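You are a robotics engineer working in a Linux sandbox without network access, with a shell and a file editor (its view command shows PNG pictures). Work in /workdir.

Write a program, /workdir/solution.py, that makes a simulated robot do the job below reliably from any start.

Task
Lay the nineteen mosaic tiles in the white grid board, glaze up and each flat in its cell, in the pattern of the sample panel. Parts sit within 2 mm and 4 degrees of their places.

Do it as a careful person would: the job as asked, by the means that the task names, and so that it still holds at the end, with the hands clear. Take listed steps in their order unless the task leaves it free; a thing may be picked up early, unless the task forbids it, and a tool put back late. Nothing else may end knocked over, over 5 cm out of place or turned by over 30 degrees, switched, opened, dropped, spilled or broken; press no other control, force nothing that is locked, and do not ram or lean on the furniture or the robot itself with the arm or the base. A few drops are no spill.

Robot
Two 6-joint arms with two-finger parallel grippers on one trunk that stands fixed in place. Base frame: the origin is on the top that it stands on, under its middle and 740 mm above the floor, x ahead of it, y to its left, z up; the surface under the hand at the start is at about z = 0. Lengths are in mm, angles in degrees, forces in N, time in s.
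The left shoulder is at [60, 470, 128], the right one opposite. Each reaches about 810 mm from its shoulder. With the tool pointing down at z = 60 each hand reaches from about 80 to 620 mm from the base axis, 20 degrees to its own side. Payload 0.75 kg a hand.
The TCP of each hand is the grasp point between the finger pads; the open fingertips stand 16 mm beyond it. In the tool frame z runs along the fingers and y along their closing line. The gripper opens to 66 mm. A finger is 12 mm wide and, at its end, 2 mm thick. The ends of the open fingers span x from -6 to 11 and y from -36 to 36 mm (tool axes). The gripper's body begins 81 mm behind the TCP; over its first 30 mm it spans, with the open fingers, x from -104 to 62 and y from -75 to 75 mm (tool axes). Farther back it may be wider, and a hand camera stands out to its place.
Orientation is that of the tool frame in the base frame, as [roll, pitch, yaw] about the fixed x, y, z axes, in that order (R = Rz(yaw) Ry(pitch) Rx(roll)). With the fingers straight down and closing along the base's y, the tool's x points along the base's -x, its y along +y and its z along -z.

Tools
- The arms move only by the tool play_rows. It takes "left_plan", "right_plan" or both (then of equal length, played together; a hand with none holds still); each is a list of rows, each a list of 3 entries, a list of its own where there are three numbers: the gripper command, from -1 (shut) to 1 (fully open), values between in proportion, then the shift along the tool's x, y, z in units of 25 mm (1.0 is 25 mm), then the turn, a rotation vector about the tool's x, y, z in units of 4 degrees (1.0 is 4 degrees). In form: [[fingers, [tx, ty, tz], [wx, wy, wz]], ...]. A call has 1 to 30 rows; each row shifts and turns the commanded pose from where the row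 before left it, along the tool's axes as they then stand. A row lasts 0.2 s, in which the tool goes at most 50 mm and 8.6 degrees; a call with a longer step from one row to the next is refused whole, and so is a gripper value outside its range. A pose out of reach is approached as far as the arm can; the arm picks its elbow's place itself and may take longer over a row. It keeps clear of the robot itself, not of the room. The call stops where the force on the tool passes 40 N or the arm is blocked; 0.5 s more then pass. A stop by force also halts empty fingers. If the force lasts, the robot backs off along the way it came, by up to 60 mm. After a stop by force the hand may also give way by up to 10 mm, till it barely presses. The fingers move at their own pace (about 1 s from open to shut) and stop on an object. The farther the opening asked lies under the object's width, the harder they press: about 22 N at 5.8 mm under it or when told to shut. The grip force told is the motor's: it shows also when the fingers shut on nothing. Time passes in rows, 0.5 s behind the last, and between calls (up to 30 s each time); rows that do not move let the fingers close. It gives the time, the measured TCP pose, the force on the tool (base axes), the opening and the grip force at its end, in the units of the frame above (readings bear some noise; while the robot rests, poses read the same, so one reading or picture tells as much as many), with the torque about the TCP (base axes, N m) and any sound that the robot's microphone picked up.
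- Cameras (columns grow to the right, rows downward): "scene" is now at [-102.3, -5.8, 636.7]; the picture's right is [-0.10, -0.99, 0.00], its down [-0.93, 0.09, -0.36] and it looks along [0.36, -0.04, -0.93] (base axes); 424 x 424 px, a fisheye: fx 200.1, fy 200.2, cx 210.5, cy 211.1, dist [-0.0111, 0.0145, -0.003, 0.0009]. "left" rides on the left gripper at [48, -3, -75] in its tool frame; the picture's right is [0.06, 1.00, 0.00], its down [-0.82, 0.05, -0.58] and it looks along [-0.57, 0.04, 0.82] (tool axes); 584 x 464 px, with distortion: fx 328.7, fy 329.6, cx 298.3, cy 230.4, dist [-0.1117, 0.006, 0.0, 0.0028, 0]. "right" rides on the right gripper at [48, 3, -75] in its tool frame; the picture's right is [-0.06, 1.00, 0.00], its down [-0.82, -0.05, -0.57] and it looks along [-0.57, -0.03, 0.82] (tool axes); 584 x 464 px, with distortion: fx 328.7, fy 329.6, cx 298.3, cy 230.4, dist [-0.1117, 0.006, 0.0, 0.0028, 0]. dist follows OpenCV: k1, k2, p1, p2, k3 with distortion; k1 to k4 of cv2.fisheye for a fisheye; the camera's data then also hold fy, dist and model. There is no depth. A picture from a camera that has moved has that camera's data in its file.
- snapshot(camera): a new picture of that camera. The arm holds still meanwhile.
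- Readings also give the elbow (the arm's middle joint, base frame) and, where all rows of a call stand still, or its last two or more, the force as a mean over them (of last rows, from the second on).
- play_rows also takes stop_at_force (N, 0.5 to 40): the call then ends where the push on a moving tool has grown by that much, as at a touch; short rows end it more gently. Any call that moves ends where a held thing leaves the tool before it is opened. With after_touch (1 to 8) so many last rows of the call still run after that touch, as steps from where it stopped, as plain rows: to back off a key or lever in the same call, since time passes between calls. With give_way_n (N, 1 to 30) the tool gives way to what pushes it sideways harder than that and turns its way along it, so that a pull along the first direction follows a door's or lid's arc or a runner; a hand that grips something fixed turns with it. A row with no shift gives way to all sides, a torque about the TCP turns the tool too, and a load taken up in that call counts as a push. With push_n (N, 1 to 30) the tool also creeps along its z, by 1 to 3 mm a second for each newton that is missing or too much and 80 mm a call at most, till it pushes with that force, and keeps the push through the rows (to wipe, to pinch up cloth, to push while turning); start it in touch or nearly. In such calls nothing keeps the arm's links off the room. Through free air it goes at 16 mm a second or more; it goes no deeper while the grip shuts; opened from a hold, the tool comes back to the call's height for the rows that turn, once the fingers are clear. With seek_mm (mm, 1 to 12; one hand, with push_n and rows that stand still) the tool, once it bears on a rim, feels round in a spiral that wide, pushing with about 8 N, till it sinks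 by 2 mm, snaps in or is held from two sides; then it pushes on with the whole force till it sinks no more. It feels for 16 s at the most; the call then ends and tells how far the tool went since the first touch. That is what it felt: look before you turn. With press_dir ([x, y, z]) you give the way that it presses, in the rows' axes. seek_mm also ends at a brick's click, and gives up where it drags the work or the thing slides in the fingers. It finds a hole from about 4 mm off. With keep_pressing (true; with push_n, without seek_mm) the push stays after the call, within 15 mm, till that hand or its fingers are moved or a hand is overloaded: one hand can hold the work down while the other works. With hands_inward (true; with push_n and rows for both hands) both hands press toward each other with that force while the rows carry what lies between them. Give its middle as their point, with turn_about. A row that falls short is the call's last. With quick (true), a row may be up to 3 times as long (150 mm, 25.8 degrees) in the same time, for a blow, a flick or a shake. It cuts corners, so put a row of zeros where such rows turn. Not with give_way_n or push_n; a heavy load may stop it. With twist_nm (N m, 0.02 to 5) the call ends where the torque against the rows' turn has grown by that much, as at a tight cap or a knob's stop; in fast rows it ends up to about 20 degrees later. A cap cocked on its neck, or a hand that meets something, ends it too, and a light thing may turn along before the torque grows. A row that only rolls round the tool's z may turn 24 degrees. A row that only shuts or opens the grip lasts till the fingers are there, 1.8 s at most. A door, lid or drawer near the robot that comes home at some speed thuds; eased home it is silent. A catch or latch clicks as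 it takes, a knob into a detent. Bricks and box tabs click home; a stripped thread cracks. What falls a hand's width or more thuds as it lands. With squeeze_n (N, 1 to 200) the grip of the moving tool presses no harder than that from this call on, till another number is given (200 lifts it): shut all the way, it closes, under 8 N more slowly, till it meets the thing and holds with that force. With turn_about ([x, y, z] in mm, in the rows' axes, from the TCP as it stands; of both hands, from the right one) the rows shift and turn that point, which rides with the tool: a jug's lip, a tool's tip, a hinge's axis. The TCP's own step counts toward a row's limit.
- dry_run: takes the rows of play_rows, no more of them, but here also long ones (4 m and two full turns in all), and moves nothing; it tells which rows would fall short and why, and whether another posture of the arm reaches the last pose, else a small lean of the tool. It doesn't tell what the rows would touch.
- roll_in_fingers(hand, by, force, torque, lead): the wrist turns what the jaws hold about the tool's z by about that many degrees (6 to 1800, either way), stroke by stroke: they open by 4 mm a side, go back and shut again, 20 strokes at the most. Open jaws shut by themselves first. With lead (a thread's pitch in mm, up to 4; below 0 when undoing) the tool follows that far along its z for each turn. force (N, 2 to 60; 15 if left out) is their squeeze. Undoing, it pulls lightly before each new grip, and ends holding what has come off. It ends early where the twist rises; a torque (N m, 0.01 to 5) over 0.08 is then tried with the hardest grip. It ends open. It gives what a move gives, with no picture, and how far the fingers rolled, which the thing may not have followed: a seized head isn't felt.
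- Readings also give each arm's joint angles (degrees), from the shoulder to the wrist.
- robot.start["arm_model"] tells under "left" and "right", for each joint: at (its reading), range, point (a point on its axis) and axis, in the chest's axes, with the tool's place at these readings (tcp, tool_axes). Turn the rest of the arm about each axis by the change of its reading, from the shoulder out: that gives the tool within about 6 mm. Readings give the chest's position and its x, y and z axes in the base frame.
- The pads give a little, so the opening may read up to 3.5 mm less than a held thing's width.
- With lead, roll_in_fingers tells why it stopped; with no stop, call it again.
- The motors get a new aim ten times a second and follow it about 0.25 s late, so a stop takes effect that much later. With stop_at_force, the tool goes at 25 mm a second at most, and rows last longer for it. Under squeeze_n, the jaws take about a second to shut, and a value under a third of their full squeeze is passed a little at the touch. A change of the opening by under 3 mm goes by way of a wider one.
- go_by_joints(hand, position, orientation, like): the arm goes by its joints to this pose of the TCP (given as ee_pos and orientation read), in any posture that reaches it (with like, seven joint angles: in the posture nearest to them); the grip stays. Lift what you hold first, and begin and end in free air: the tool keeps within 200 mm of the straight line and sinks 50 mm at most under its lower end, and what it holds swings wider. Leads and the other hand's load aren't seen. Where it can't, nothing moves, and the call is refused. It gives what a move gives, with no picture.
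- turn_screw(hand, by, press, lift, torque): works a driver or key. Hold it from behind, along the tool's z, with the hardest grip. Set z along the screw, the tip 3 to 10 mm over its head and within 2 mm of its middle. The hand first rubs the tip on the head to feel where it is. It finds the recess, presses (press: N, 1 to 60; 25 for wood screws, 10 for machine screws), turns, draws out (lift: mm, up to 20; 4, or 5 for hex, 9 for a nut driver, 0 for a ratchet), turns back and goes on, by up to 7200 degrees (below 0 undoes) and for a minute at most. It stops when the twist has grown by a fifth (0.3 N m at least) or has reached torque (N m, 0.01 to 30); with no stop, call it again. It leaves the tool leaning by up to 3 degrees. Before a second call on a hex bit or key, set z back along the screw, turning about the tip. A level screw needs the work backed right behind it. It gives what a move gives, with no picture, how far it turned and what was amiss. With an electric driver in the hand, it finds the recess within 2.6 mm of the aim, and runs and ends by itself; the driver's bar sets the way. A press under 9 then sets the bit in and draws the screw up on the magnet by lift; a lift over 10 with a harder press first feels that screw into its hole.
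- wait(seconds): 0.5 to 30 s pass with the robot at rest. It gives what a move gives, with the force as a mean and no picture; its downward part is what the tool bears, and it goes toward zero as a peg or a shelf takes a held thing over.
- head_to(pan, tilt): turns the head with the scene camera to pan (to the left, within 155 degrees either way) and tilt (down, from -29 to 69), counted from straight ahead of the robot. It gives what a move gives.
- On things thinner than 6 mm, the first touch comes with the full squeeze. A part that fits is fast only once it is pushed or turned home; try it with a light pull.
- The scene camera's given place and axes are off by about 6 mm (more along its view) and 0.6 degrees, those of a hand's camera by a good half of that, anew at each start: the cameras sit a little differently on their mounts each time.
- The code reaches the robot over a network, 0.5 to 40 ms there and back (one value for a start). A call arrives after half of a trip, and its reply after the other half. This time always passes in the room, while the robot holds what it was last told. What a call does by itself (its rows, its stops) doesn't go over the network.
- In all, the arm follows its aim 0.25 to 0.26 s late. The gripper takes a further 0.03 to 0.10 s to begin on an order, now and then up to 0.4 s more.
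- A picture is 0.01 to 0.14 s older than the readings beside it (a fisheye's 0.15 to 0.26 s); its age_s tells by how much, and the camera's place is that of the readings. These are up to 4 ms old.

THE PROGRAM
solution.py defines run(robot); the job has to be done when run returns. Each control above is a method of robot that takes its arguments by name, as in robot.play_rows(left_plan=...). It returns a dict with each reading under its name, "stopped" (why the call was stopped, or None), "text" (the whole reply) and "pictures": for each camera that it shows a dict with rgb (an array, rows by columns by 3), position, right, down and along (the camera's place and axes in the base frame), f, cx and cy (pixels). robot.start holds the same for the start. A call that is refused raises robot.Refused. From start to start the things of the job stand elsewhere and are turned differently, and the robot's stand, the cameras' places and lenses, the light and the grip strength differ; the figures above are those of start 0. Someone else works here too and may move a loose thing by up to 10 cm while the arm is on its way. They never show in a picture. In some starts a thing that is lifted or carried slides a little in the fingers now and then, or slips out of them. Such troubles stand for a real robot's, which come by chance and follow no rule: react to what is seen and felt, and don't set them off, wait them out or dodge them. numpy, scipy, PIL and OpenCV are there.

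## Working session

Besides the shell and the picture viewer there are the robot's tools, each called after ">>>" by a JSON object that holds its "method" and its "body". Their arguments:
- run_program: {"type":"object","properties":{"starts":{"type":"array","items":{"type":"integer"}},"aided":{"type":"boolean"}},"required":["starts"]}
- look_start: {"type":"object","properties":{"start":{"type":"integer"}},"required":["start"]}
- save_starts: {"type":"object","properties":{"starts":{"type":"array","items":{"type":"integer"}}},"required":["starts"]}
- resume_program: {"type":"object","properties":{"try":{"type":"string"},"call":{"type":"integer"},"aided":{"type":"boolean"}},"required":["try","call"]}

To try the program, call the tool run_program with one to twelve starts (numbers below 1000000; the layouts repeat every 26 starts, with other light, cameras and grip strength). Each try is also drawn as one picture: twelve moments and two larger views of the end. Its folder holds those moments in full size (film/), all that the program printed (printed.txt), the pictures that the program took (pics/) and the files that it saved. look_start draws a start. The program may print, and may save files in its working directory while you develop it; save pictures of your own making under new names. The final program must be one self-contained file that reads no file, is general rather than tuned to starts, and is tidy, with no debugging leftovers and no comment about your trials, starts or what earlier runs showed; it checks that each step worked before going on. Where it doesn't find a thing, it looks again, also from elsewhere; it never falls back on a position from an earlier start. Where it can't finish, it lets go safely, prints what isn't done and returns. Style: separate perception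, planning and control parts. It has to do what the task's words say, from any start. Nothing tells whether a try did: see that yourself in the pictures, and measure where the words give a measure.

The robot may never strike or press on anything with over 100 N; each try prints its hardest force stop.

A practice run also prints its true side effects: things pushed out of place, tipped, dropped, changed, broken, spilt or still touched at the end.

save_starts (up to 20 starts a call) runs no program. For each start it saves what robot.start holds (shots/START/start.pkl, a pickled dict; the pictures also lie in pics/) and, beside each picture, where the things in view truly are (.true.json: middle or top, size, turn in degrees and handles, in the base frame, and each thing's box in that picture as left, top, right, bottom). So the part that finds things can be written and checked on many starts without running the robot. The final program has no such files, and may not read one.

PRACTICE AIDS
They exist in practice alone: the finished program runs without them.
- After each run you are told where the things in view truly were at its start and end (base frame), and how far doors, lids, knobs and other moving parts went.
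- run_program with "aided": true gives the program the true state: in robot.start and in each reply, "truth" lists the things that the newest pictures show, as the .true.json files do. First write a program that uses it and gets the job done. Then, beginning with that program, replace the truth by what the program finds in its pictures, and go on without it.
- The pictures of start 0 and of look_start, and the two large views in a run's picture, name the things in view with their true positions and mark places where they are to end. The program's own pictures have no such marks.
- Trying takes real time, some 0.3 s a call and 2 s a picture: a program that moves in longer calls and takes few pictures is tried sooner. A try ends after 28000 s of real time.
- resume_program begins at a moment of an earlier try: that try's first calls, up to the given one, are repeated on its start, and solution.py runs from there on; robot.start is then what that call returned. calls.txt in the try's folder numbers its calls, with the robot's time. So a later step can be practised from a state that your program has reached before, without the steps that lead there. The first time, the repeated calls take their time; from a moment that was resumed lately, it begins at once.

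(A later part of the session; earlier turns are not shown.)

```bash
cd /workdir && ls -la . src dev runs | head -150 && wc -l src/*.py && cat dev/build.sh dev/ed.py dev/logger.py dev/sum.sh
```

```text
.:
total 152
drwxr-xr-x 14 agent agent  4096 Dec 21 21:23 .
drwxr-xr-x 22 root  root   4096 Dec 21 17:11 ..
drwxr-xr-x  2 agent agent  4096 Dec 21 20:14 __pycache__
drwxr-xr-x  2 agent agent  4096 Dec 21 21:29 dev
drwxr-xr-x  2 agent agent  4096 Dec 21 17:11 pics
drwxr-xr-x 49 agent agent  4096 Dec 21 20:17 runs
drwxr-xr-x 28 agent agent  4096 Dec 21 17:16 shots
-rw-r--r--  1 agent agent 95606 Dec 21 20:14 solution.py
drwxr-xr-x  2 agent agent  4096 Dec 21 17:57 src
drwxr-xr-x  2 agent agent  4096 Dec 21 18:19 src_v1
drwxr-xr-x  2 agent agent  4096 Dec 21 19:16 src_v2
drwxr-xr-x  2 agent agent  4096 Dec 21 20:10 src_v3
drwxr-xr-x  2 agent agent  4096 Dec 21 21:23 src_v4
drwxr-xr-x  3 agent agent  4096 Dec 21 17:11 start0
drwxr-xr-x  2 agent agent  4096 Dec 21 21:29 v

dev:
total 483180
drwxr-xr-x  2 agent agent      4096 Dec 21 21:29 .
drwxr-xr-x 14 agent agent      4096 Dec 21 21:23 ..
-rw-r--r--  1 agent agent      2152 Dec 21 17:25 base0.py
-rwxr-xr-x  1 agent agent       207 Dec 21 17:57 build.sh
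-rw-r--r--  1 agent agent     21395 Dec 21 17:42 cal.pkl
-rw-r--r--  1 agent agent 377827996 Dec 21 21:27 carry.pkl
-rw-r--r--  1 agent agent   1686661 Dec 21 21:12 colours0.pkl
-rw-r--r--  1 agent agent   1626150 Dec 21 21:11 colours1.pkl
-rw-r--r--  1 agent agent       410 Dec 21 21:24 ed.py
-rw-r--r--  1 agent agent      2312 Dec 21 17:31 exp4.py
-rw-r--r--  1 agent agent      1325 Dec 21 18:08 exp5.py
-rw-r--r--  1 agent agent       337 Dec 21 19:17 exp6.py
-rw-r--r--  1 agent agent      1040 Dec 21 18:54 exp7.py
-rw-r--r--  1 agent agent       418 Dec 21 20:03 exp8.py
-rw-r--r--  1 agent agent   1126194 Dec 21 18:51 fr.pkl
-rw-r--r--  1 agent agent      2123 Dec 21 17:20 geo0.py
-rw-r--r--  1 agent agent      1221 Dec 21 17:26 kin0.py
-rw-r--r--  1 agent agent     70480 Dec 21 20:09 layouts.pkl
-rw-r--r--  1 agent agent      1884 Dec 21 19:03 lib.py
-rw-r--r--  1 agent agent      1172 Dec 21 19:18 lint.py
-rw-r--r--  1 agent agent      3263 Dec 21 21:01 logger.py
-rw-r--r--  1 agent agent       850 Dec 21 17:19 mont.py
-rw-r--r--  1 agent agent  69327302 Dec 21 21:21 ontable.pkl
-rw-r--r--  1 agent agent       969 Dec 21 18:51 plot.py
-rw-r--r--  1 agent agent       711 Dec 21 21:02 raw.py
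-rw-r--r--  1 agent agent  40766746 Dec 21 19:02 seat.pkl
-rw-r--r--  1 agent agent   1976306 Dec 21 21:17 settles.pkl
-rw-r--r--  1 agent agent       415 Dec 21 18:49 show.py
-rwxr-xr-x  1 agent agent       475 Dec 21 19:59 sum.sh
-rw-r--r--  1 agent agent       577 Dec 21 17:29 t1.py
-rw-r--r--  1 agent agent      1627 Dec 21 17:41 t10.py
-rw-r--r--  1 agent agent      1603 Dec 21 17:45 t11.py
-rw-r--r--  1 agent agent      1092 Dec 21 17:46 t12.py
-rw-r--r--  1 agent agent      1345 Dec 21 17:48 t13.py
-rw-r--r--  1 agent agent      1306 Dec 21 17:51 t14.py
-rw-r--r--  1 agent agent       744 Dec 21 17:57 t15.py
-rw-r--r--  1 agent agent      2191 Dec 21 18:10 t16.py
-rw-r--r--  1 agent agent      1538 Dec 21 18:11 t17.py
-rw-r--r--  1 agent agent       294 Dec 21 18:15 t18.py
-rw-r--r--  1 agent agent       666 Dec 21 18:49 t19.py
-rw-r--r--  1 agent agent      3648 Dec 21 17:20 t2.py
-rw-r--r--  1 agent agent       844 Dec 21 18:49 t20.py
-rw-r--r--  1 agent agent       970 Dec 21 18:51 t21.py
-rw-r--r--  1 agent agent      1401 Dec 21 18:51 t22.py
-rw-r--r--  1 agent agent       886 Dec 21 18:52 t23.py
-rw-r--r--  1 agent agent       671 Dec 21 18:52 t24.py
-rw-r--r--  1 agent agent      2061 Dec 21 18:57 t25.py
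-rw-r--r--  1 agent agent      1274 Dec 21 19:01 t26.py
-rw-r--r--  1 agent agent       740 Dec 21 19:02 t27.py
-rw-r--r--  1 agent agent       856 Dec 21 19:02 t28.py
-rw-r--r--  1 agent agent      1094 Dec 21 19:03 t29.py
-rw-r--r--  1 agent agent       455 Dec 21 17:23 t3.py
-rw-r--r--  1 agent agent      1131 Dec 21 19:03 t30.py
-rw-r--r--  1 agent agent      1265 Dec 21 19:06 t31.py
-rw-r--r--  1 agent agent      1155 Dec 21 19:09 t32.py
-rw-r--r--  1 agent agent       943 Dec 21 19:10 t33.py
-rw-r--r--  1 agent agent       815 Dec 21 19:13 t34.py
-rw-r--r--  1 agent agent       460 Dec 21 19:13 t35.py
-rw-r--r--  1 agent agent      2177 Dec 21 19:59 t36.py
-rw-r--r--  1 agent agent      1439 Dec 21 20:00 t37.py
-rw-r--r--  1 agent agent       426 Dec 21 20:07 t38.py
-rw-r--r--  1 agent agent      1301 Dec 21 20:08 t39.py
-rw-r--r--  1 agent agent      1092 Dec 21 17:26 t4.py
-rw-r--r--  1 agent agent      1345 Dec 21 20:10 t40.py
-rw-r--r--  1 agent agent      1505 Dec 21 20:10 t41.py
-rw-r--r--  1 agent agent      1288 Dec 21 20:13 t42.py
-rw-r--r--  1 agent agent      1095 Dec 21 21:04 t43.py
-rw-r--r--  1 agent agent      1573 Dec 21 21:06 t44.py
-rw-r--r--  1 agent agent      1029 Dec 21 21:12 t45.py
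-rw-r--r--  1 agent agent       699 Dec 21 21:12 t46.py
-rw-r--r--  1 agent agent       804 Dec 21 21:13 t47.py
-rw-r--r--  1 agent agent      1060 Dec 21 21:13 t48.py
-rw-r--r--  1 agent agent       414 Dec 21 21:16 t49.py
-rw-r--r--  1 agent agent      1504 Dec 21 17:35 t5.py
-rw-r--r--  1 agent agent      1163 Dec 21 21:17 t50.py
-rw-r--r--  1 agent agent       696 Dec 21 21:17 t51.py
-rw-r--r--  1 agent agent      1507 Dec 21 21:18 t52.py
-rw-r--r--  1 agent agent       676 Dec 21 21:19 t53.py
-rw-r--r--  1 agent agent       716 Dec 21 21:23 t54.py
-rw-r--r--  1 agent agent      1038 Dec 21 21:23 t55.py
-rw-r--r--  1 agent agent      1387 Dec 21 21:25 t56.py
-rw-r--r--  1 agent agent       684 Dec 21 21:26 t57.py
-rw-r--r--  1 agent agent      1318 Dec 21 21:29 t58.py
-rw-r--r--  1 agent agent       697 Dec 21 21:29 t59.py
-rw-r--r--  1 agent agent       354 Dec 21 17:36 t6.py
-rw-r--r--  1 agent agent       774 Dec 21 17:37 t7.py
-rw-r--r--  1 agent agent      1286 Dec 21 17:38 t8.py
-rw-r--r--  1 agent agent      2189 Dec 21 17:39 t9.py

runs:
total 196
drwxr-xr-x 49 agent agent 4096 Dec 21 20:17 .
drwxr-xr-x 14 agent agent 4096 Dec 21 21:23 ..
drwxr-xr-x  3 agent agent 4096 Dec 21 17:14 002_start1
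drwxr-xr-x  4 agent agent 4096 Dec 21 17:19 004_start0
drwxr-xr-x  4 agent agent 4096 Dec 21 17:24 005_start0
drwxr-xr-x  4 agent agent 4096 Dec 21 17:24 005_start1
drwxr-xr-x  4 agent agent 4096 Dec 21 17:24 005_start10
drwxr-xr-x  4 agent agent 4096 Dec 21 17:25 006_start1
drwxr-xr-x  4 agent agent 4096 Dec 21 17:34 007_start1
drwxr-xr-x  4 agent agent 4096 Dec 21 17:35 007_start14
drwxr-xr-x  4 agent agent 4096 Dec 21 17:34 007_start20
drwxr-xr-x  4 agent agent 4096 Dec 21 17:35 007_start25
drwxr-xr-x  4 agent agent 4096 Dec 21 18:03 008_start1
drwxr-xr-x  4 agent agent 4096 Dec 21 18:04 008_start20
drwxr-xr-x  4 agent agent 4096 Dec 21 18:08 009_start1
drwxr-xr-x  4 agent agent 4096 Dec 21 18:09 010_start1
drwxr-xr-x  4 agent agent 4096 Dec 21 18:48 011_start1
drwxr-xr-x  4 agent agent 4096 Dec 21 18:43 011_start20
drwxr-xr-x  4 agent agent 4096 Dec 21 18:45 011_start3
drwxr-xr-x  4 agent agent 4096 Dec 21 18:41 011_start7
drwxr-xr-x  4 agent agent 4096 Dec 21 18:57 012_start1
drwxr-xr-x  4 agent agent 4096 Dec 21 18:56 012_start3
drwxr-xr-x  4 agent agent 4096 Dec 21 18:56 012_start7
drwxr-xr-x  4 agent agent 4096 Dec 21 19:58 013_start0
drwxr-xr-x  4 agent agent 4096 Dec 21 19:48 013_start11
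drwxr-xr-x  4 agent agent 4096 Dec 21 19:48 013_start12
drwxr-xr-x  4 agent agent 4096 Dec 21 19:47 013_start13
drwxr-xr-x  4 agent agent 4096 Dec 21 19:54 013_start2
drwxr-xr-x  4 agent agent 4096 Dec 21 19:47 013_start20
drwxr-xr-x  4 agent agent 4096 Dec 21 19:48 013_start4
drwxr-xr-x  4 agent agent 4096 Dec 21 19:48 013_start5
drwxr-xr-x  4 agent agent 4096 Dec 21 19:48 013_start6
drwxr-xr-x  4 agent agent 4096 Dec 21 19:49 013_start7
drwxr-xr-x  4 agent agent 4096 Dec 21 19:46 013_start8
drwxr-xr-x  4 agent agent 4096 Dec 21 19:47 013_start9
drwxr-xr-x  4 agent agent 4096 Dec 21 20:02 014_start4
drwxr-xr-x  4 agent agent 4096 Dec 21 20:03 015_start4
drwxr-xr-x  4 agent agent 4096 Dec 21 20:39 016_start13
drwxr-xr-x  4 agent agent 4096 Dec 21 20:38 016_start15
  160 src/a_geometry.py
  196 src/b1_camera.py
  145 src/b2_models.py
  364 src/b3_search.py
  305 src/c_planning.py
  175 src/d_control.py
  541 src/e_task.py
 1886 total
#!/bin/bash
cd /workdir
if [ "$1" = final ]; then cat src/*.py | grep -v '^ *trace(' > solution.py
else cat src/*.py dev/logger.py $@ > solution.py; fi
python3 -m py_compile solution.py && wc -l solution.py
def sub(path, old, new):
    s=open(path).read(); assert s.count(old)==1,(path,old,s.count(old)); open(path,'w').write(s.replace(old,new))
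def between(path, a, b, new):
    s=open(path).read(); i=s.index(a); j=s.index(b,i); open(path,'w').write(s[:i]+new+s[j:])
A,B1,B2,B,C,D,T='src/a_geometry.py','src/b1_camera.py','src/b2_models.py','src/b3_search.py','src/c_planning.py','src/d_control.py','src/e_task.py'


import pickle, time, traceback
_out=open('out.txt','w'); _t0=time.time()
np.set_printoptions(suppress=True,linewidth=220,precision=1)
LOG=dict(moves=[],looks=[],truth=[],texts=[]); _calls=[0]; _truth=[None]
def say(*a):
    _out.write(f'[{_calls[0]}] '+' '.join(str(x) for x in a)+'\n'); _out.flush()
def trace(tag,*a):
    if tag=='move':
        s,start,wanted,kind=a
        LOG['moves'].append(dict(call=_calls[0],side=s.side,tag=kind,start=start,wanted=wanted,q=s.q,aim=s.kin.joints(s.aim),heading=s.heading.copy(),trim=s.trim.copy()))
    elif tag=='look':
        s,v=a; j=_job[0]
        LOG['looks'].append(dict(call=_calls[0],side=s.side,camera=v.camera.copy(),tool=s.tool,reading=s.reading,width=s.width,opening=s.opening,cast=s.cast,balanced=True,truth=_truth[0],board=j.board,laid=dict(j.laid),notes=[],lens=dict(f=v.focal[0],fy=v.focal[1],cx=v.centre[0],cy=v.centre[1],dist=v.distortion),png=cv2.imencode('.png',np.clip(v.rgb+.5,0,255).astype(np.uint8))[1].tobytes()))
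    elif tag=='reply':
        t=a[0]['text']
        if a[0]['stopped'] or 'short' in t or 'sound' in t or 'heard' in t: say('TEXT',' | '.join(l for l in t.split('\n') if not l.startswith(('left_','right_','chest','head','t:')))[:400])
    elif tag=='tile':
        t=a[0]; best=''
        if _truth[0]:
            T=[x for x in _truth[0] if x['name']=='mosaic tile']
            if T:
                x=min(T,key=lambda x:np.linalg.norm(t.place-x['centre'])); best=f"err {(t.frame@shift(z=-5.25))[:3,3]-x['centre']} true tilt {x['tilt']}"
        say('  tile',t.colour,t.place,round(tilt_of(t.frame)/DEG),'d',round(t.distance),best)
    elif tag=='held':
        s,h=a; p=apply(inverse(h),FINGERTIP)
        LOG['looks'][-1]['held']=h
        say('  held tips',p,'pitch',round(np.arctan2(h[0,2],-h[2,2])/DEG,1),'roll',round(h[1,2]/DEG,1),'yaw',round(wrap(np.arctan2(h[1,1],h[1,0]),60*DEG)/DEG,1),'w',s.width)
    elif tag=='seating':
        cell,colour,off,j=a; tr=''
        LOG['looks'][-1]['seating']=(cell,colour,off,j.board.copy())
        if _truth[0]:
            T=[x for x in _truth[0] if x['name']=='mosaic tile']; p=(j.board@seat(cell))[:3,3]
            if T:
                x=min(T,key=lambda x:np.linalg.norm(p-x['centre'])); tr=f"true {x['centre']} tilt {x['tilt']}"
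        say('SEATING',cell,colour,None if off is None else f'{off[:3,3]} {rotation_vector(off)/DEG}',tr)
    elif tag=='end':
        say('END',len(a[0].laid),round(time.time()-_t0),'s real',round(time.process_time()),'s cpu')
    else:
        if LOG['looks']: LOG['looks'][-1]['notes'].append((tag,[x if isinstance(x,(int,float,str,np.ndarray,np.generic)) else str(x) for x in a]))
        say(('' if tag.isupper() else '  ')+tag,*a)
class _Robot:
    def __init__(s,r): s._r=r
    def __getattr__(s,k):
        f=getattr(s._r,k)
        if k in('start','Refused'): return f
        def g(**kw):
            r=f(**kw); _calls[0]+=1
            if k=='snapshot': _truth[0]=r.get('truth')
            return r
        return g
_job=[None]; _init=Job.__init__
def _ji(self,r): _job[0]=self; _init(self,r)
Job.__init__=_ji
_run=run
def run(robot):
    try: _run(_Robot(robot))
    except Exception: say('CRASH',traceback.format_exc()); raise
    finally: pickle.dump(LOG,open('log.pkl','wb'))
#!/bin/bash
# setbacks per try
for d in runs/$1_start*; do echo "== ${d#runs/} $(grep -E '^\[[0-9]+\] END' $d/out.txt) nudges $(grep -c NUDGED $d/out.txt) relays $(grep -c 'cell None' $d/out.txt) searches $(grep -c searched $d/out.txt)"
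grep -E '^\[[0-9]+\] (SETBACK|REFUSED|CRASH)' $d/out.txt | sed -E 's/^\[([0-9]+)\] (SETBACK )?/\1 /' | awk '{c=$1; $1=""; k=substr($0,1,90); if(!(k in a)) o[n++]=k; a[k]=a[k]" "c} END{for(i=0;i<n;i++) print "   " o[i] ":" a[o[i]]}'; done
```

```bash
cd /workdir && cat src/e_task.py
```

```text
# ======================================================================
# The job
# ======================================================================

RELEASE_GAP = 7.0                 # a tile is let go just over the ribs, which guide it in
RELEASE_OPENING = 2 * TILE_RADIUS + 4.5
FOOT_RADIUS = 105.0
DISTRUST = 4                      # failed grips after which a tile may be no tile
PATIENCE = 45                     # steps without progress after which the job is given up
HEAD_POSES = ((0, 55), (12, 46), (-12, 64))
WORK_AREA = np.array([[70, -705, -100], [745, 705, 100]])
TABLE_SPOTS = np.array([(x, y, TILE_LEVEL) for x in range(130, 660, 58) for y in range(-580, 621, 60)], float)


@dataclass
class Load:
    tile: Tile                    # as it lay
    grip: Grip
    tool: np.ndarray              # the tool's pose when it was picked up
    held: np.ndarray              # the tile's pose in the tool's frame


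class Job:
    def __init__(self, robot):
        self.robot = robot
        self.arms = {side: Arm(robot, side) for side in SIDES}
        self.active = None
        self.planner = self.board = self.pattern = None
        self.tiles = []           # loose tiles
        self.laid = {}            # cell -> colour
        self.unchecked = set()    # cells whose tile hasn't been seen to lie flat
        self.unfound = Counter()  # colours that the last search didn't find
        self.load = None
        self.troubles = 0         # steps since the last progress
        self.last_setback = Setback("no progress is made")

    # ---------------------------------------------------------------- moving about

    def rest_pose(self, arm):
        x, y, _ = arm.kin.shoulder
        return tool_down((x + 190, y + np.sign(y) * 20, 270), 0)

    def rise(self, arm):
        if apply(arm.tool, FINGERTIP)[2] < CARRY_HEIGHT - 6:
            arm.glide(lifted(arm.tool))

    def travel(self, arm, target):
        self.rise(arm)
        poses = self.planner.route(arm.side, arm.tool, target)
        if poses is None:
            raise Setback(f"no clear way for the {arm.side} arm")
        arm.follow(poses)

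    def use(self, side):
        """The arm of that side, with the other one out of its way; None puts both at rest."""
        if self.active not in (None, side):
            arm = self.arms[self.active]
            self.travel(arm, self.rest_pose(arm))
            arm.anchor(arm.aim)
        self.active = side
        return self.arms.get(side)

    def look_at(self, target, distance, swing=0.0, unlike=None):
        """Points a hand camera at a target, facing by swing away from the arm's line, or with None
        as it faces now; returns its picture, or None."""
        def remoteness(side):
            return np.linalg.norm(target - self.arms[side].kin.shoulder) - 130 * (side == self.active)

        for side in sorted(SIDES, key=remoteness):
            arm = self.arms[side]
            facing = arm.kin.polar(arm.tool)[3] if swing is None else swing
            tool = self.planner.viewpoint(side, target, distance, facing, unlike)
            if tool is not None:
                self.travel(self.use(side), tool)
                return arm.look()
        return None

    # ---------------------------------------------------------------- getting to know the place

    def overviews(self):
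        for pan, tilt in HEAD_POSES:
            self.robot.head_to(pan=pan, tilt=tilt)
            yield View(self.robot.snapshot(camera="scene")["pictures"]["scene"])

    def read_sample(self):
        for view in self.overviews():
            board, panel = find_board(view, np.arange(0, 180, 2) * DEG), find_panel(view)
            if board is not None and panel is not None:
                break
        else:
            raise Setback("the grid board or the sample panel can't be seen")
        sample = read_pattern(view, panel)
        twist = np.round((yaw_of(board) - np.arctan2(panel[1, 0], panel[0, 0])) / (60 * DEG)) * 60 * DEG
        self.pattern = {cell: sample[np.linalg.norm(CELLS - spot, axis=1).argmin()]
                        for cell, spot in enumerate(apply(turn(2, twist), CELLS))}
        self.board = board
        self.planner = Planner({side: arm.kin for side, arm in self.arms.items()}, panel, find_table(view))
        trace('sample', ''.join(c[0] for c in sample), board[:3, 3], yaw_of(board) / DEG, panel[:3, 3])

    def find_board_again(self):
        for view in self.overviews():
            board = find_board(view, yaw_of(self.board) + np.arange(-60, 61, 2) * DEG)
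            if board is not None:
                trace('board again', board[:3, 3], yaw_of(board) / DEG)
                if np.linalg.norm(board[:3, 3] - self.board[:3, 3]) > 22 or abs(wrap(yaw_of(board) - yaw_of(self.board))) > 4 * DEG:
                    self.board = board
                return
        raise Setback("the grid board can't be seen")

    def calibrate_arms(self):
        sightings, rough = [], self.board
        for side in SIDES[::-1]:
            arm, offsets, whites = self.use(side), [], []
            for tool in self.planner.calibration_poses(side, self.board):
                self.travel(arm, tool)
                view = arm.look()
                fingers = fit_fingers(view, arm.tool, arm.width)
                if fingers.score > 0.6:
                    offsets.append((inverse(arm.tool) @ fingers.frame)[:3, 3] + (arm.given_mount - arm.mount)[:3, 3])
                    arm.mount = pose(-np.median(offsets, 0)) @ arm.given_mount
                    view.camera, view.hidden[:] = arm.tool @ arm.mount, 0
                    hide_fingers(view, arm.tool, arm.width)
                fit = locate_board(view, self.board, {}, 30 if whites else 80)
                if fit is None or not offsets:
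                    continue
                whites.append(np.median([face_colour(view, fit.frame @ pose(cell)) for cell in CELLS
                                         if view.sees(view.project(cell, fit.frame))], 0))
                sightings.append((side, arm.kin, arm.q, inverse(fit.frame) @ arm.tool))
                errors, self.board, misfit = calibrate(sightings, rough)
                for other in self.arms.values():
                    other.errors = errors[other.side]
                trace('calibrated', side, round(misfit, 1), errors[side] / DEG, self.board[:3, 3], round(yaw_of(self.board) / DEG, 1), offsets[-1])
            if len(whites) < 3 or misfit > 8:
                raise Setback(f"the {side} hand's camera doesn't show the board where it should be")
            white = arm.cast * np.median(whites, 0)
            arm.cast = white / white.mean()
        self.planner.shift_room((self.board - rough)[:2, 3])
        trace('room', self.planner.table.ravel(), self.planner.fence.ravel())

    def prepare(self):
        for arm in self.arms.values():
            arm.anchor(self.rest_pose(arm))
        for attempts_left in (2, 1, 0):
            try:
                self.use(None)
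                self.read_sample()
                return self.calibrate_arms()
            except Setback as setback:
                trace('SETBACK', setback)
                if not attempts_left:
                    raise

    # ---------------------------------------------------------------- keeping track of the tiles

    @property
    def wanted(self):
        return {cell: colour for cell, colour in self.pattern.items() if cell not in self.laid}

    @property
    def obstacles(self):
        return [tile.frame for tile in self.tiles] + [self.board @ seat(cell) for cell in self.laid]

    def missing(self):
        return Counter(self.wanted.values()) - Counter(tile.colour for tile in self.tiles if len(tile.setbacks) < DISTRUST)

    def over_cells(self, place, margin=54):
        return np.linalg.norm(apply(self.board, CELLS)[:, :2] - place[:2], axis=1).min() < margin

    def notice(self, view, around=None):
        """Takes note of the loose tiles in a picture, or of those around a place, and returns them."""
        board = None
        if around is None or self.over_cells(around, 90):
            board = locate_board(view, self.board, self.laid, 10)

        def loose(frame, colour):
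            place = frame[:3, 3]
            if around is not None and np.linalg.norm(place[:2] - around[:2]) > 75:
                return False
            if box_distance([place], WORK_AREA)[0] > 0 or self.planner.panel_distance([place])[0] < 10:
                return False
            if not self.over_cells(place, 30):
                return True
            if board is None:
                return False
            cell = cell_taken_for(view, board.frame, self.laid, frame, colour)
            known = any(tile.in_cell and np.linalg.norm(tile.place[:2] - place[:2]) < 12 for tile in self.tiles)
            return cell is None or known and cell not in self.laid

        noticed = []
        for tile in find_tiles(view, loose):
            known = min(self.tiles, key=lambda other: np.linalg.norm(other.place[:2] - tile.place[:2]), default=None)
            if known is None or np.linalg.norm(known.place[:2] - tile.place[:2]) > 36:
                self.tiles.append(tile)
                known = tile
            known.update(tile, around is not None or tile.distance < known.distance + 30)
            if tilt_of(tile.frame) < STEEPEST:
                self.planner.widen(tile.place)
            noticed.append(known)
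            trace('tile', tile)
        return noticed

    def search(self):
        """Looks over the table, and again from other sides, till the tiles for all open cells are known."""
        spots = TABLE_SPOTS[self.planner.panel_distance(TABLE_SPOTS) > 25]
        spots = spots[np.min([np.linalg.norm(spots - arm.kin.shoulder * [1, 1, 0], axis=1) for arm in self.arms.values()], 0) > 115]
        for distance, swing in ((330, 0), (260, 35 * DEG), (260, -35 * DEG)):
            unseen = spots
            while len(unseen) and self.missing():
                hand = self.arms[self.active or SIDES[0]].tool[:3, 3]
                gaps = np.linalg.norm(unseen[:, None] - unseen, axis=2)
                target = unseen[np.argmax((gaps < 0.45 * distance).sum(1) - np.linalg.norm(unseen - hand, axis=1) / 25)]
                done = np.linalg.norm(unseen - target, axis=1) < 70
                view = self.look_at(target, distance, swing)
                if view is not None:
                    self.notice(view)
                    done |= view.sees(view.project(unseen[:, None] + hexagon(30))).all(1) & (
                        np.linalg.norm(unseen - view.camera[:3, 3], axis=1) < 1.35 * distance)
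                unseen = unseen[~done]
            trace('searched', len(self.tiles), dict(self.missing()))
            if not self.missing():
                break
            self.use(None)
            self.find_board_again()
        self.unfound = self.missing()

    # ---------------------------------------------------------------- picking and laying

    def take_aim(self, arm, move):
        """Looks at the tile from above its grip; False if it lies otherwise than the plan assumed."""
        tile, before = move.tile, replace(move.tile)
        if arm.opening < arm.FULL_OPENING:
            arm.open_to(arm.FULL_OPENING)
        self.travel(arm, tile.frame @ move.grip.tool @ shift(z=-LOOK_BACK))
        view = arm.look()
        if tile not in self.notice(view, before.place):
            frame = refit_tile(view, before.frame, tile.colour, 5)
            if frame is None or self.over_cells(frame[:3, 3], 30):
                self.tiles.remove(tile)
                raise Setback("a tile is no longer where it was")
            tile.update(describe(view, frame))
        move.grip = replace(move.grip, flat=int(np.argmax(FLATS @ tile.frame[:3, :3].T @ arm.tool[:3, 1])))
        cost = self.planner.pick_cost(arm.side, tile, move.grip, self.obstacles, 1.2)
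        best = self.planner.grips(tile, self.obstacles).get((arm.side, move.grip.pitch), [np.inf])[0]
        trace('aim', round(cost, 1), round(best, 1), len(tile.clutter) // 3, move.grip.clutter(tile), move.grip.flat)
        return (tile.colour == before.colour and np.linalg.norm(tile.place - before.place) < 25
                and cost < min(best + 8, np.inf) and (cost < best + 1.5 < 8 or before.distance < 220))

    def approach(self, arm, tile, grip):
        """Brings the open fingers just over a tile and fits its pose from there, unless the view is too flat."""
        for _ in range(3):
            arm.glide(tile.frame @ shift(z=GRIP_DEPTH + 13) @ grip.tool, 14)
            if grip.excess < 0:
                return
            frame = refit_tile(arm.look(), tile.frame, tile.colour, 2.5)
            if frame is None:
                raise Setback("a tile can't be made out from close by")
            tile.frame = frame
            offset = apply(arm.tool, FINGERTIP) - apply(frame @ shift(z=GRIP_DEPTH + 13) @ grip.tool, FINGERTIP)
            trace('near', offset, round(tilt_of(frame) / DEG, 1), frame[:3, 3])
            if np.linalg.norm(np.cross(offset, frame[:3, 2])) < 5:
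                return

    def pick(self, arm, move):
        """Grips a tile, and draws one that lies against the arm's foot away from it."""
        tile, hold, tips = move.tile, move.grip.tool, pose(FINGERTIP)
        self.approach(arm, tile, move.grip)
        if tile.setbacks or move.grip.clutter(tile, arm.FULL_OPENING, 5):
            arm.open_to(NARROW_OPENING)
            arm.settle(tile.frame @ shift(z=GRIP_DEPTH + 7) @ hold, tips, (1.0, 1.5, 2 * DEG, 2 * DEG), 4)
        target = tile.frame @ hold
        arm.glide(tile.frame @ shift(z=3.5) @ hold, 6)
        trace('down', apply(inverse(tile.frame) @ arm.tool, FINGERTIP) - apply(hold, FINGERTIP))
        if apply(inverse(tile.frame) @ arm.tool, FINGERTIP)[2] < 1.5:
            arm.settle(target, tips, (1.8, 1.2, 2.2 * DEG, 2.5 * DEG), 7)
        miss = difference(arm.tool @ tips, target @ tips)
        if abs(miss[:3] @ tile.frame[:3, 2]) > 2.2 or np.linalg.norm(miss[:3]) > 4.5:
            raise Setback("the fingers don't get down beside a tile")
        arm.open_to(0)
        if not arm.holds_tile:
            arm.open_to(arm.FULL_OPENING)
            raise Setback("the fingers didn't close on a tile")
        self.tiles.remove(tile)
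        self.load = Load(tile, move.grip, arm.tool, move.grip.held)
        from_foot = (tile.place - arm.kin.shoulder) * [1, 1, 0]
        if np.linalg.norm(from_foot) < FOOT_RADIUS + 40:
            arm.glide(pose(4 * unit(from_foot) + 2 * UP) @ arm.tool)

    def see_load(self, arm, settled=False):
        """Finds the carried tile's pose in the fingers; returns the picture with that tile masked."""
        view = arm.look()
        held = fit_held(view, arm.tool, self.load.held, self.load.tile.colour, settled) if arm.holds_tile else None
        if held is None:
            raise Setback("the tile in the fingers can't be made out")
        self.load.held = held
        colour = glaze_of(face_colour(view, arm.tool @ held))
        if not settled and colour != self.load.tile.colour:
            trace('COLOUR', self.load.tile.colour, colour, face_colour(view, arm.tool @ held))
            self.load.tile.colour = colour
        view.hide(TILE_BODY, arm.tool @ held, 4)
        trace('held', arm, held)
        return view

    def see_board(self, view, doubtful=()):
        fit = locate_board(view, self.board, self.laid, 10, doubtful)
        if fit is None:
            self.find_board_again()
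            fit = locate_board(view, self.board, self.laid, 40, doubtful)
        if fit is None:
            raise Setback("the board can't be made out from the hand")
        self.board = fit.frame
        trace('board', fit.frame[:3, 3], round(yaw_of(fit.frame) / DEG, 2), round(tilt_of(fit.frame) / DEG, 2))

    def lay(self, arm, cell):
        """Carries the held tile to a cell, guides it over the middle by sight and lets it go."""
        self.rise(arm)
        self.see_load(arm)
        cost, twist = self.planner.best_drop(arm.side, self.board, seat(cell), self.load.held, self.obstacles, 1)
        if np.isinf(cost) or tilt_of(self.load.held) > 40 * DEG:
            raise Setback("a tile can't be laid the way it is held")
        spot = seat(cell) @ turn(2, twist) @ shift(z=RELEASE_GAP)
        self.travel(arm, lifted(self.board @ spot @ inverse(self.load.held)))
        low = False
        for attempt in range(8):
            self.see_board(self.see_load(arm, low))
            held = self.load.held
            miss = difference(arm.tool @ held, self.board @ spot)
            aside, low = np.hypot(*miss[:2]), False
            trace('lay', attempt, miss * [1, 1, 1, 57.3, 57.3, 57.3])
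            slack = 1 + 0.1 * attempt
            if aside + 10 * abs(miss[5]) < 1.05 * slack and abs(miss[2]) < 1.7 * slack and np.hypot(*miss[3:5]) < 3 * DEG:
                trace('RELEASE', miss * [1, 1, 1, 57.3, 57.3, 57.3])
                return self.let_go(arm)
            target = self.board @ spot @ inverse(held)
            if aside > 30 or self.planner.strain(arm.side, target, slack=1.5) == np.inf:
                raise Setback("the board is no longer where it was")
            if aside > 4 or np.linalg.norm(miss[3:]) > 5 * DEG:
                if miss[2] < 10:
                    arm.glide(shift(z=12) @ arm.tool, 6)
                arm.glide(shift(z=16) @ target)
                arm.settle(shift(z=16) @ target, held, (1.5, 2.0, 1.5 * DEG, 1.5 * DEG), 3)
                continue
            if miss[2] > 6:
                arm.glide(shift(z=3) @ target, 7)
            arm.settle(target, held, (0.75, 1.4, 2.2 * DEG, 1.1 * DEG), 6)
            low = True
        raise Setback("a tile doesn't come to rest over its place")

    def let_go(self, arm):
        arm.open_to(RELEASE_OPENING)
        self.load = None

    def withdraw(self, arm):
        arm.glide(shift(z=14) @ arm.tool, 5)
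        arm.opening = arm.FULL_OPENING
        arm.glide(lifted(shift(z=8) @ arm.tool))

    def set_down(self, arm, tool, tile):
        """Lowers the held tile onto a surface, which also levels it; tile is its record as it then lies."""
        self.travel(arm, lifted(tool))
        arm.glide(shift(z=5) @ tool, 6)
        arm.settle(shift(z=1.5) @ tool, pose(FINGERTIP), (2.5, 1.5, 3 * DEG, 3 * DEG), 3)
        self.let_go(arm)
        self.tiles.append(tile)
        self.withdraw(arm)

    def set_aside(self, arm, spots):
        """Sets the held tile down on the best of these relay spots, or else where it was picked up."""
        load = self.load
        relay = self.planner.set_down(arm.side, self.board, spots, load.grip, self.obstacles)
        if relay is None:
            load.tile.setbacks.append(load.tool)
            return self.set_down(arm, load.tool, load.tile)
        spot, tool = relay
        self.set_down(arm, tool, Tile(self.board @ spot, load.tile.colour, np.inf))
        self.notice(arm.look(), self.tiles[-1].place)

    def deliver(self, arm, cell):
        """Lays the held tile in a cell. One that slips out over the cell counts as laid till checked."""
        colour = self.load.tile.colour
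        for attempts_left in (2, 1, 0):
            try:
                self.lay(arm, cell)
                break
            except Setback as setback:
                trace('SETBACK', 'lay:', setback)
                aside = np.linalg.norm(apply(arm.tool, FINGERTIP)[:2] - (self.board @ seat(cell))[:2, 3])
                if not arm.holds_tile and aside < 20:
                    self.load = None
                    break
                if not arm.holds_tile or not attempts_left:
                    raise
        self.laid[cell] = colour
        self.unchecked.add(cell)
        self.withdraw(arm)

    # ---------------------------------------------------------------- checking and mending

    def look_twice(self, cell, distance, swing):
        """Pictures of a cell from two directions, each with the board's pose in it."""
        sights, eye = [], None
        for facing in (swing, None):
            view = self.look_at((self.board @ seat(cell))[:3, 3], distance, facing, eye)
            if view is None:
                raise Setback("a cell can't be looked at")
            self.see_board(view, [cell])
            sights.append((view, self.board))
            eye = view.camera[:3, 3]
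        return sights

    def nudge(self, cell, offset):
        """Rests the shut fingers on a tile that has caught on a rib, and draws it into its cell."""
        arm, place = self.arms[self.active], self.board @ seat(cell)
        way = -unit((place @ offset - place)[:3, 3] * [1, 1, 0]) * (np.hypot(*offset[:2, 3]) + 2.5)
        touch = min((tool_down((place @ offset)[:3, 3], yaw_of(arm.tool) + k * 30 * DEG, pitch) @ pose(-FINGERTIP)
                     for k in (0, 1, -1, 2, -2, 3, -3, 4, -4) for pitch in PITCHES[:5]),
                    key=lambda tool: self.planner.strain(arm.side, tool, lifted(tool)) + tilt_of(tool))
        if np.isinf(self.planner.strain(arm.side, touch, lifted(touch))):
            return
        arm.open_to(0)
        self.travel(arm, lifted(touch))
        arm.glide(shift(z=6) @ touch)
        arm.settle(shift(z=4) @ touch, pose(FINGERTIP), (2.0, 1.5, 3 * DEG, 5 * DEG), 2)
        arm.follow([pose(way * share) @ shift(z=-depth) @ touch
                    for share, depth in ((0, 0), (0, 3), (0, 5), (0, 5), (0.3, 5), (0.6, 5), (1, 5), (1, 5))])
        trace('NUDGED', way, difference(arm.tool, touch)[:3])
        self.withdraw(arm)

    def bed_in(self, cell):
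        """Makes sure that a tile lies flat in its cell; one that won't counts as loose again."""
        colour, nudges = self.laid[cell], 0
        for swing in (None, 0, 50 * DEG, -50 * DEG, 0):
            sights = self.look_twice(cell, 160 + 15 * (self.troubles % 5), swing)
            offset = seating(sights, cell, colour)
            trace('seating', cell, colour, offset, self)
            if is_seated(offset, 1 + 0.1 * nudges):
                self.unchecked -= {other for other in self.unchecked if other == cell or (
                    shows_depth(sights, other) and is_seated(seating(sights, other, self.laid[other]), 1))}
                return
            if offset is None and swing is not None or nudges == 3:
                break
            if offset is not None:
                self.nudge(cell, offset)
                nudges += 1
        self.unchecked.remove(cell)
        del self.laid[cell]
        if offset is not None:
            self.tiles.append(Tile(self.board @ seat(cell) @ offset, colour, np.inf))
        self.notice(sights[-1][0])
        raise Setback("a tile doesn't lie flat in its cell")

    def recover(self):
        """After a setback: sets down what is held, gets the hand clear, and looks for a tile that has left it."""
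        arm = self.arms[self.active or SIDES[0]]
        arm.trim[:] = 0
        if self.load and arm.holds_tile:
            from_corner = any(np.linalg.norm((self.board @ spot)[:3, 3] - self.load.tile.place) < 30 for spot in RELAY_SPOTS)
            return self.set_aside(arm, [] if from_corner else self.planner.free_spots(self.board, self.obstacles))
        lost, self.load = self.load, None
        self.rise(arm)
        if arm.opening < arm.FULL_OPENING:
            arm.open_to(arm.FULL_OPENING)
        self.tiles = [tile for tile in self.tiles if len(tile.setbacks) < DISTRUST or not self.over_cells(tile.place)]
        view = lost and self.look_at(np.r_[arm.tool[:2, 3], TILE_LEVEL], 240, None)
        if view:
            self.notice(view)

    # ---------------------------------------------------------------- the whole

    def step(self):
        """Checks a tile that has been laid, or else moves the next one."""
        if self.unchecked:
            return self.bed_in(min(self.unchecked))
        if self.missing() - self.unfound:
            self.search()
        move = self.planner.next_move(self.board, self.wanted, self.tiles, self.laid)
        if move is None:
            self.tiles, self.unfound = [], Counter()
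            self.troubles += PATIENCE // 3
            raise Setback("no tile can be brought to an open cell")
        trace('MOVE', len(self.laid), move.side, move.tile.colour, move.tile.place, 'tilt', round(tilt_of(move.tile.frame) / DEG), 'grip', round(move.grip.pitch / DEG), move.grip.slide, round(move.grip.twist / DEG), 'cell', move.cell, 'cost', round(move.cost, 1))
        arm = self.use(move.side)
        try:
            if not self.take_aim(arm, move):
                return
            self.pick(arm, move)
        except Setback:
            move.tile.setbacks.append(move.tile.frame @ move.grip.tool)
            raise
        if move.cell is None:
            self.set_aside(arm, [move.spot])
        else:
            self.deliver(arm, move.cell)

    def persist(self):
        """Goes on step by step till all tiles are laid and checked, or no more progress is made."""
        best, upset = len(self.laid) - len(self.unchecked), False
        while (self.wanted or self.unchecked) and self.troubles < PATIENCE:
            try:
                self.recover() if upset else self.step()
                upset = False
            except Setback as setback:
                trace('SETBACK', setback)
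                self.last_setback, upset = setback, True
            done = len(self.laid) - len(self.unchecked)
            self.troubles, best = (0, done) if done > best else (self.troubles + 1, best)
        if self.wanted or self.unchecked:
            raise self.last_setback

    def work(self):
        self.prepare()
        self.persist()
        self.unchecked = set(self.laid)
        trace('REVIEW')
        self.persist()

    def clear_hands(self):
        for _ in range(3):
            try:
                self.recover()
                return self.use(None)
            except Setback as setback:
                print(f"While clearing the hands: {setback}.")

    def report(self):
        if self.pattern is None or self.wanted or self.unchecked:
            print(f"Not done: {len(CELLS) - len(self.laid)} tiles aren't laid, {len(self.unchecked)} aren't checked.")
        else:
            print(f"All {len(CELLS)} tiles lie flat in their cells.")


def run(robot):
    job = Job(robot)
    try:
        job.work()
    except (Setback, robot.Refused) as setback:
        print(f"Gave up: {setback}.")
    job.clear_hands()
    job.report()
    trace('end', job)
```

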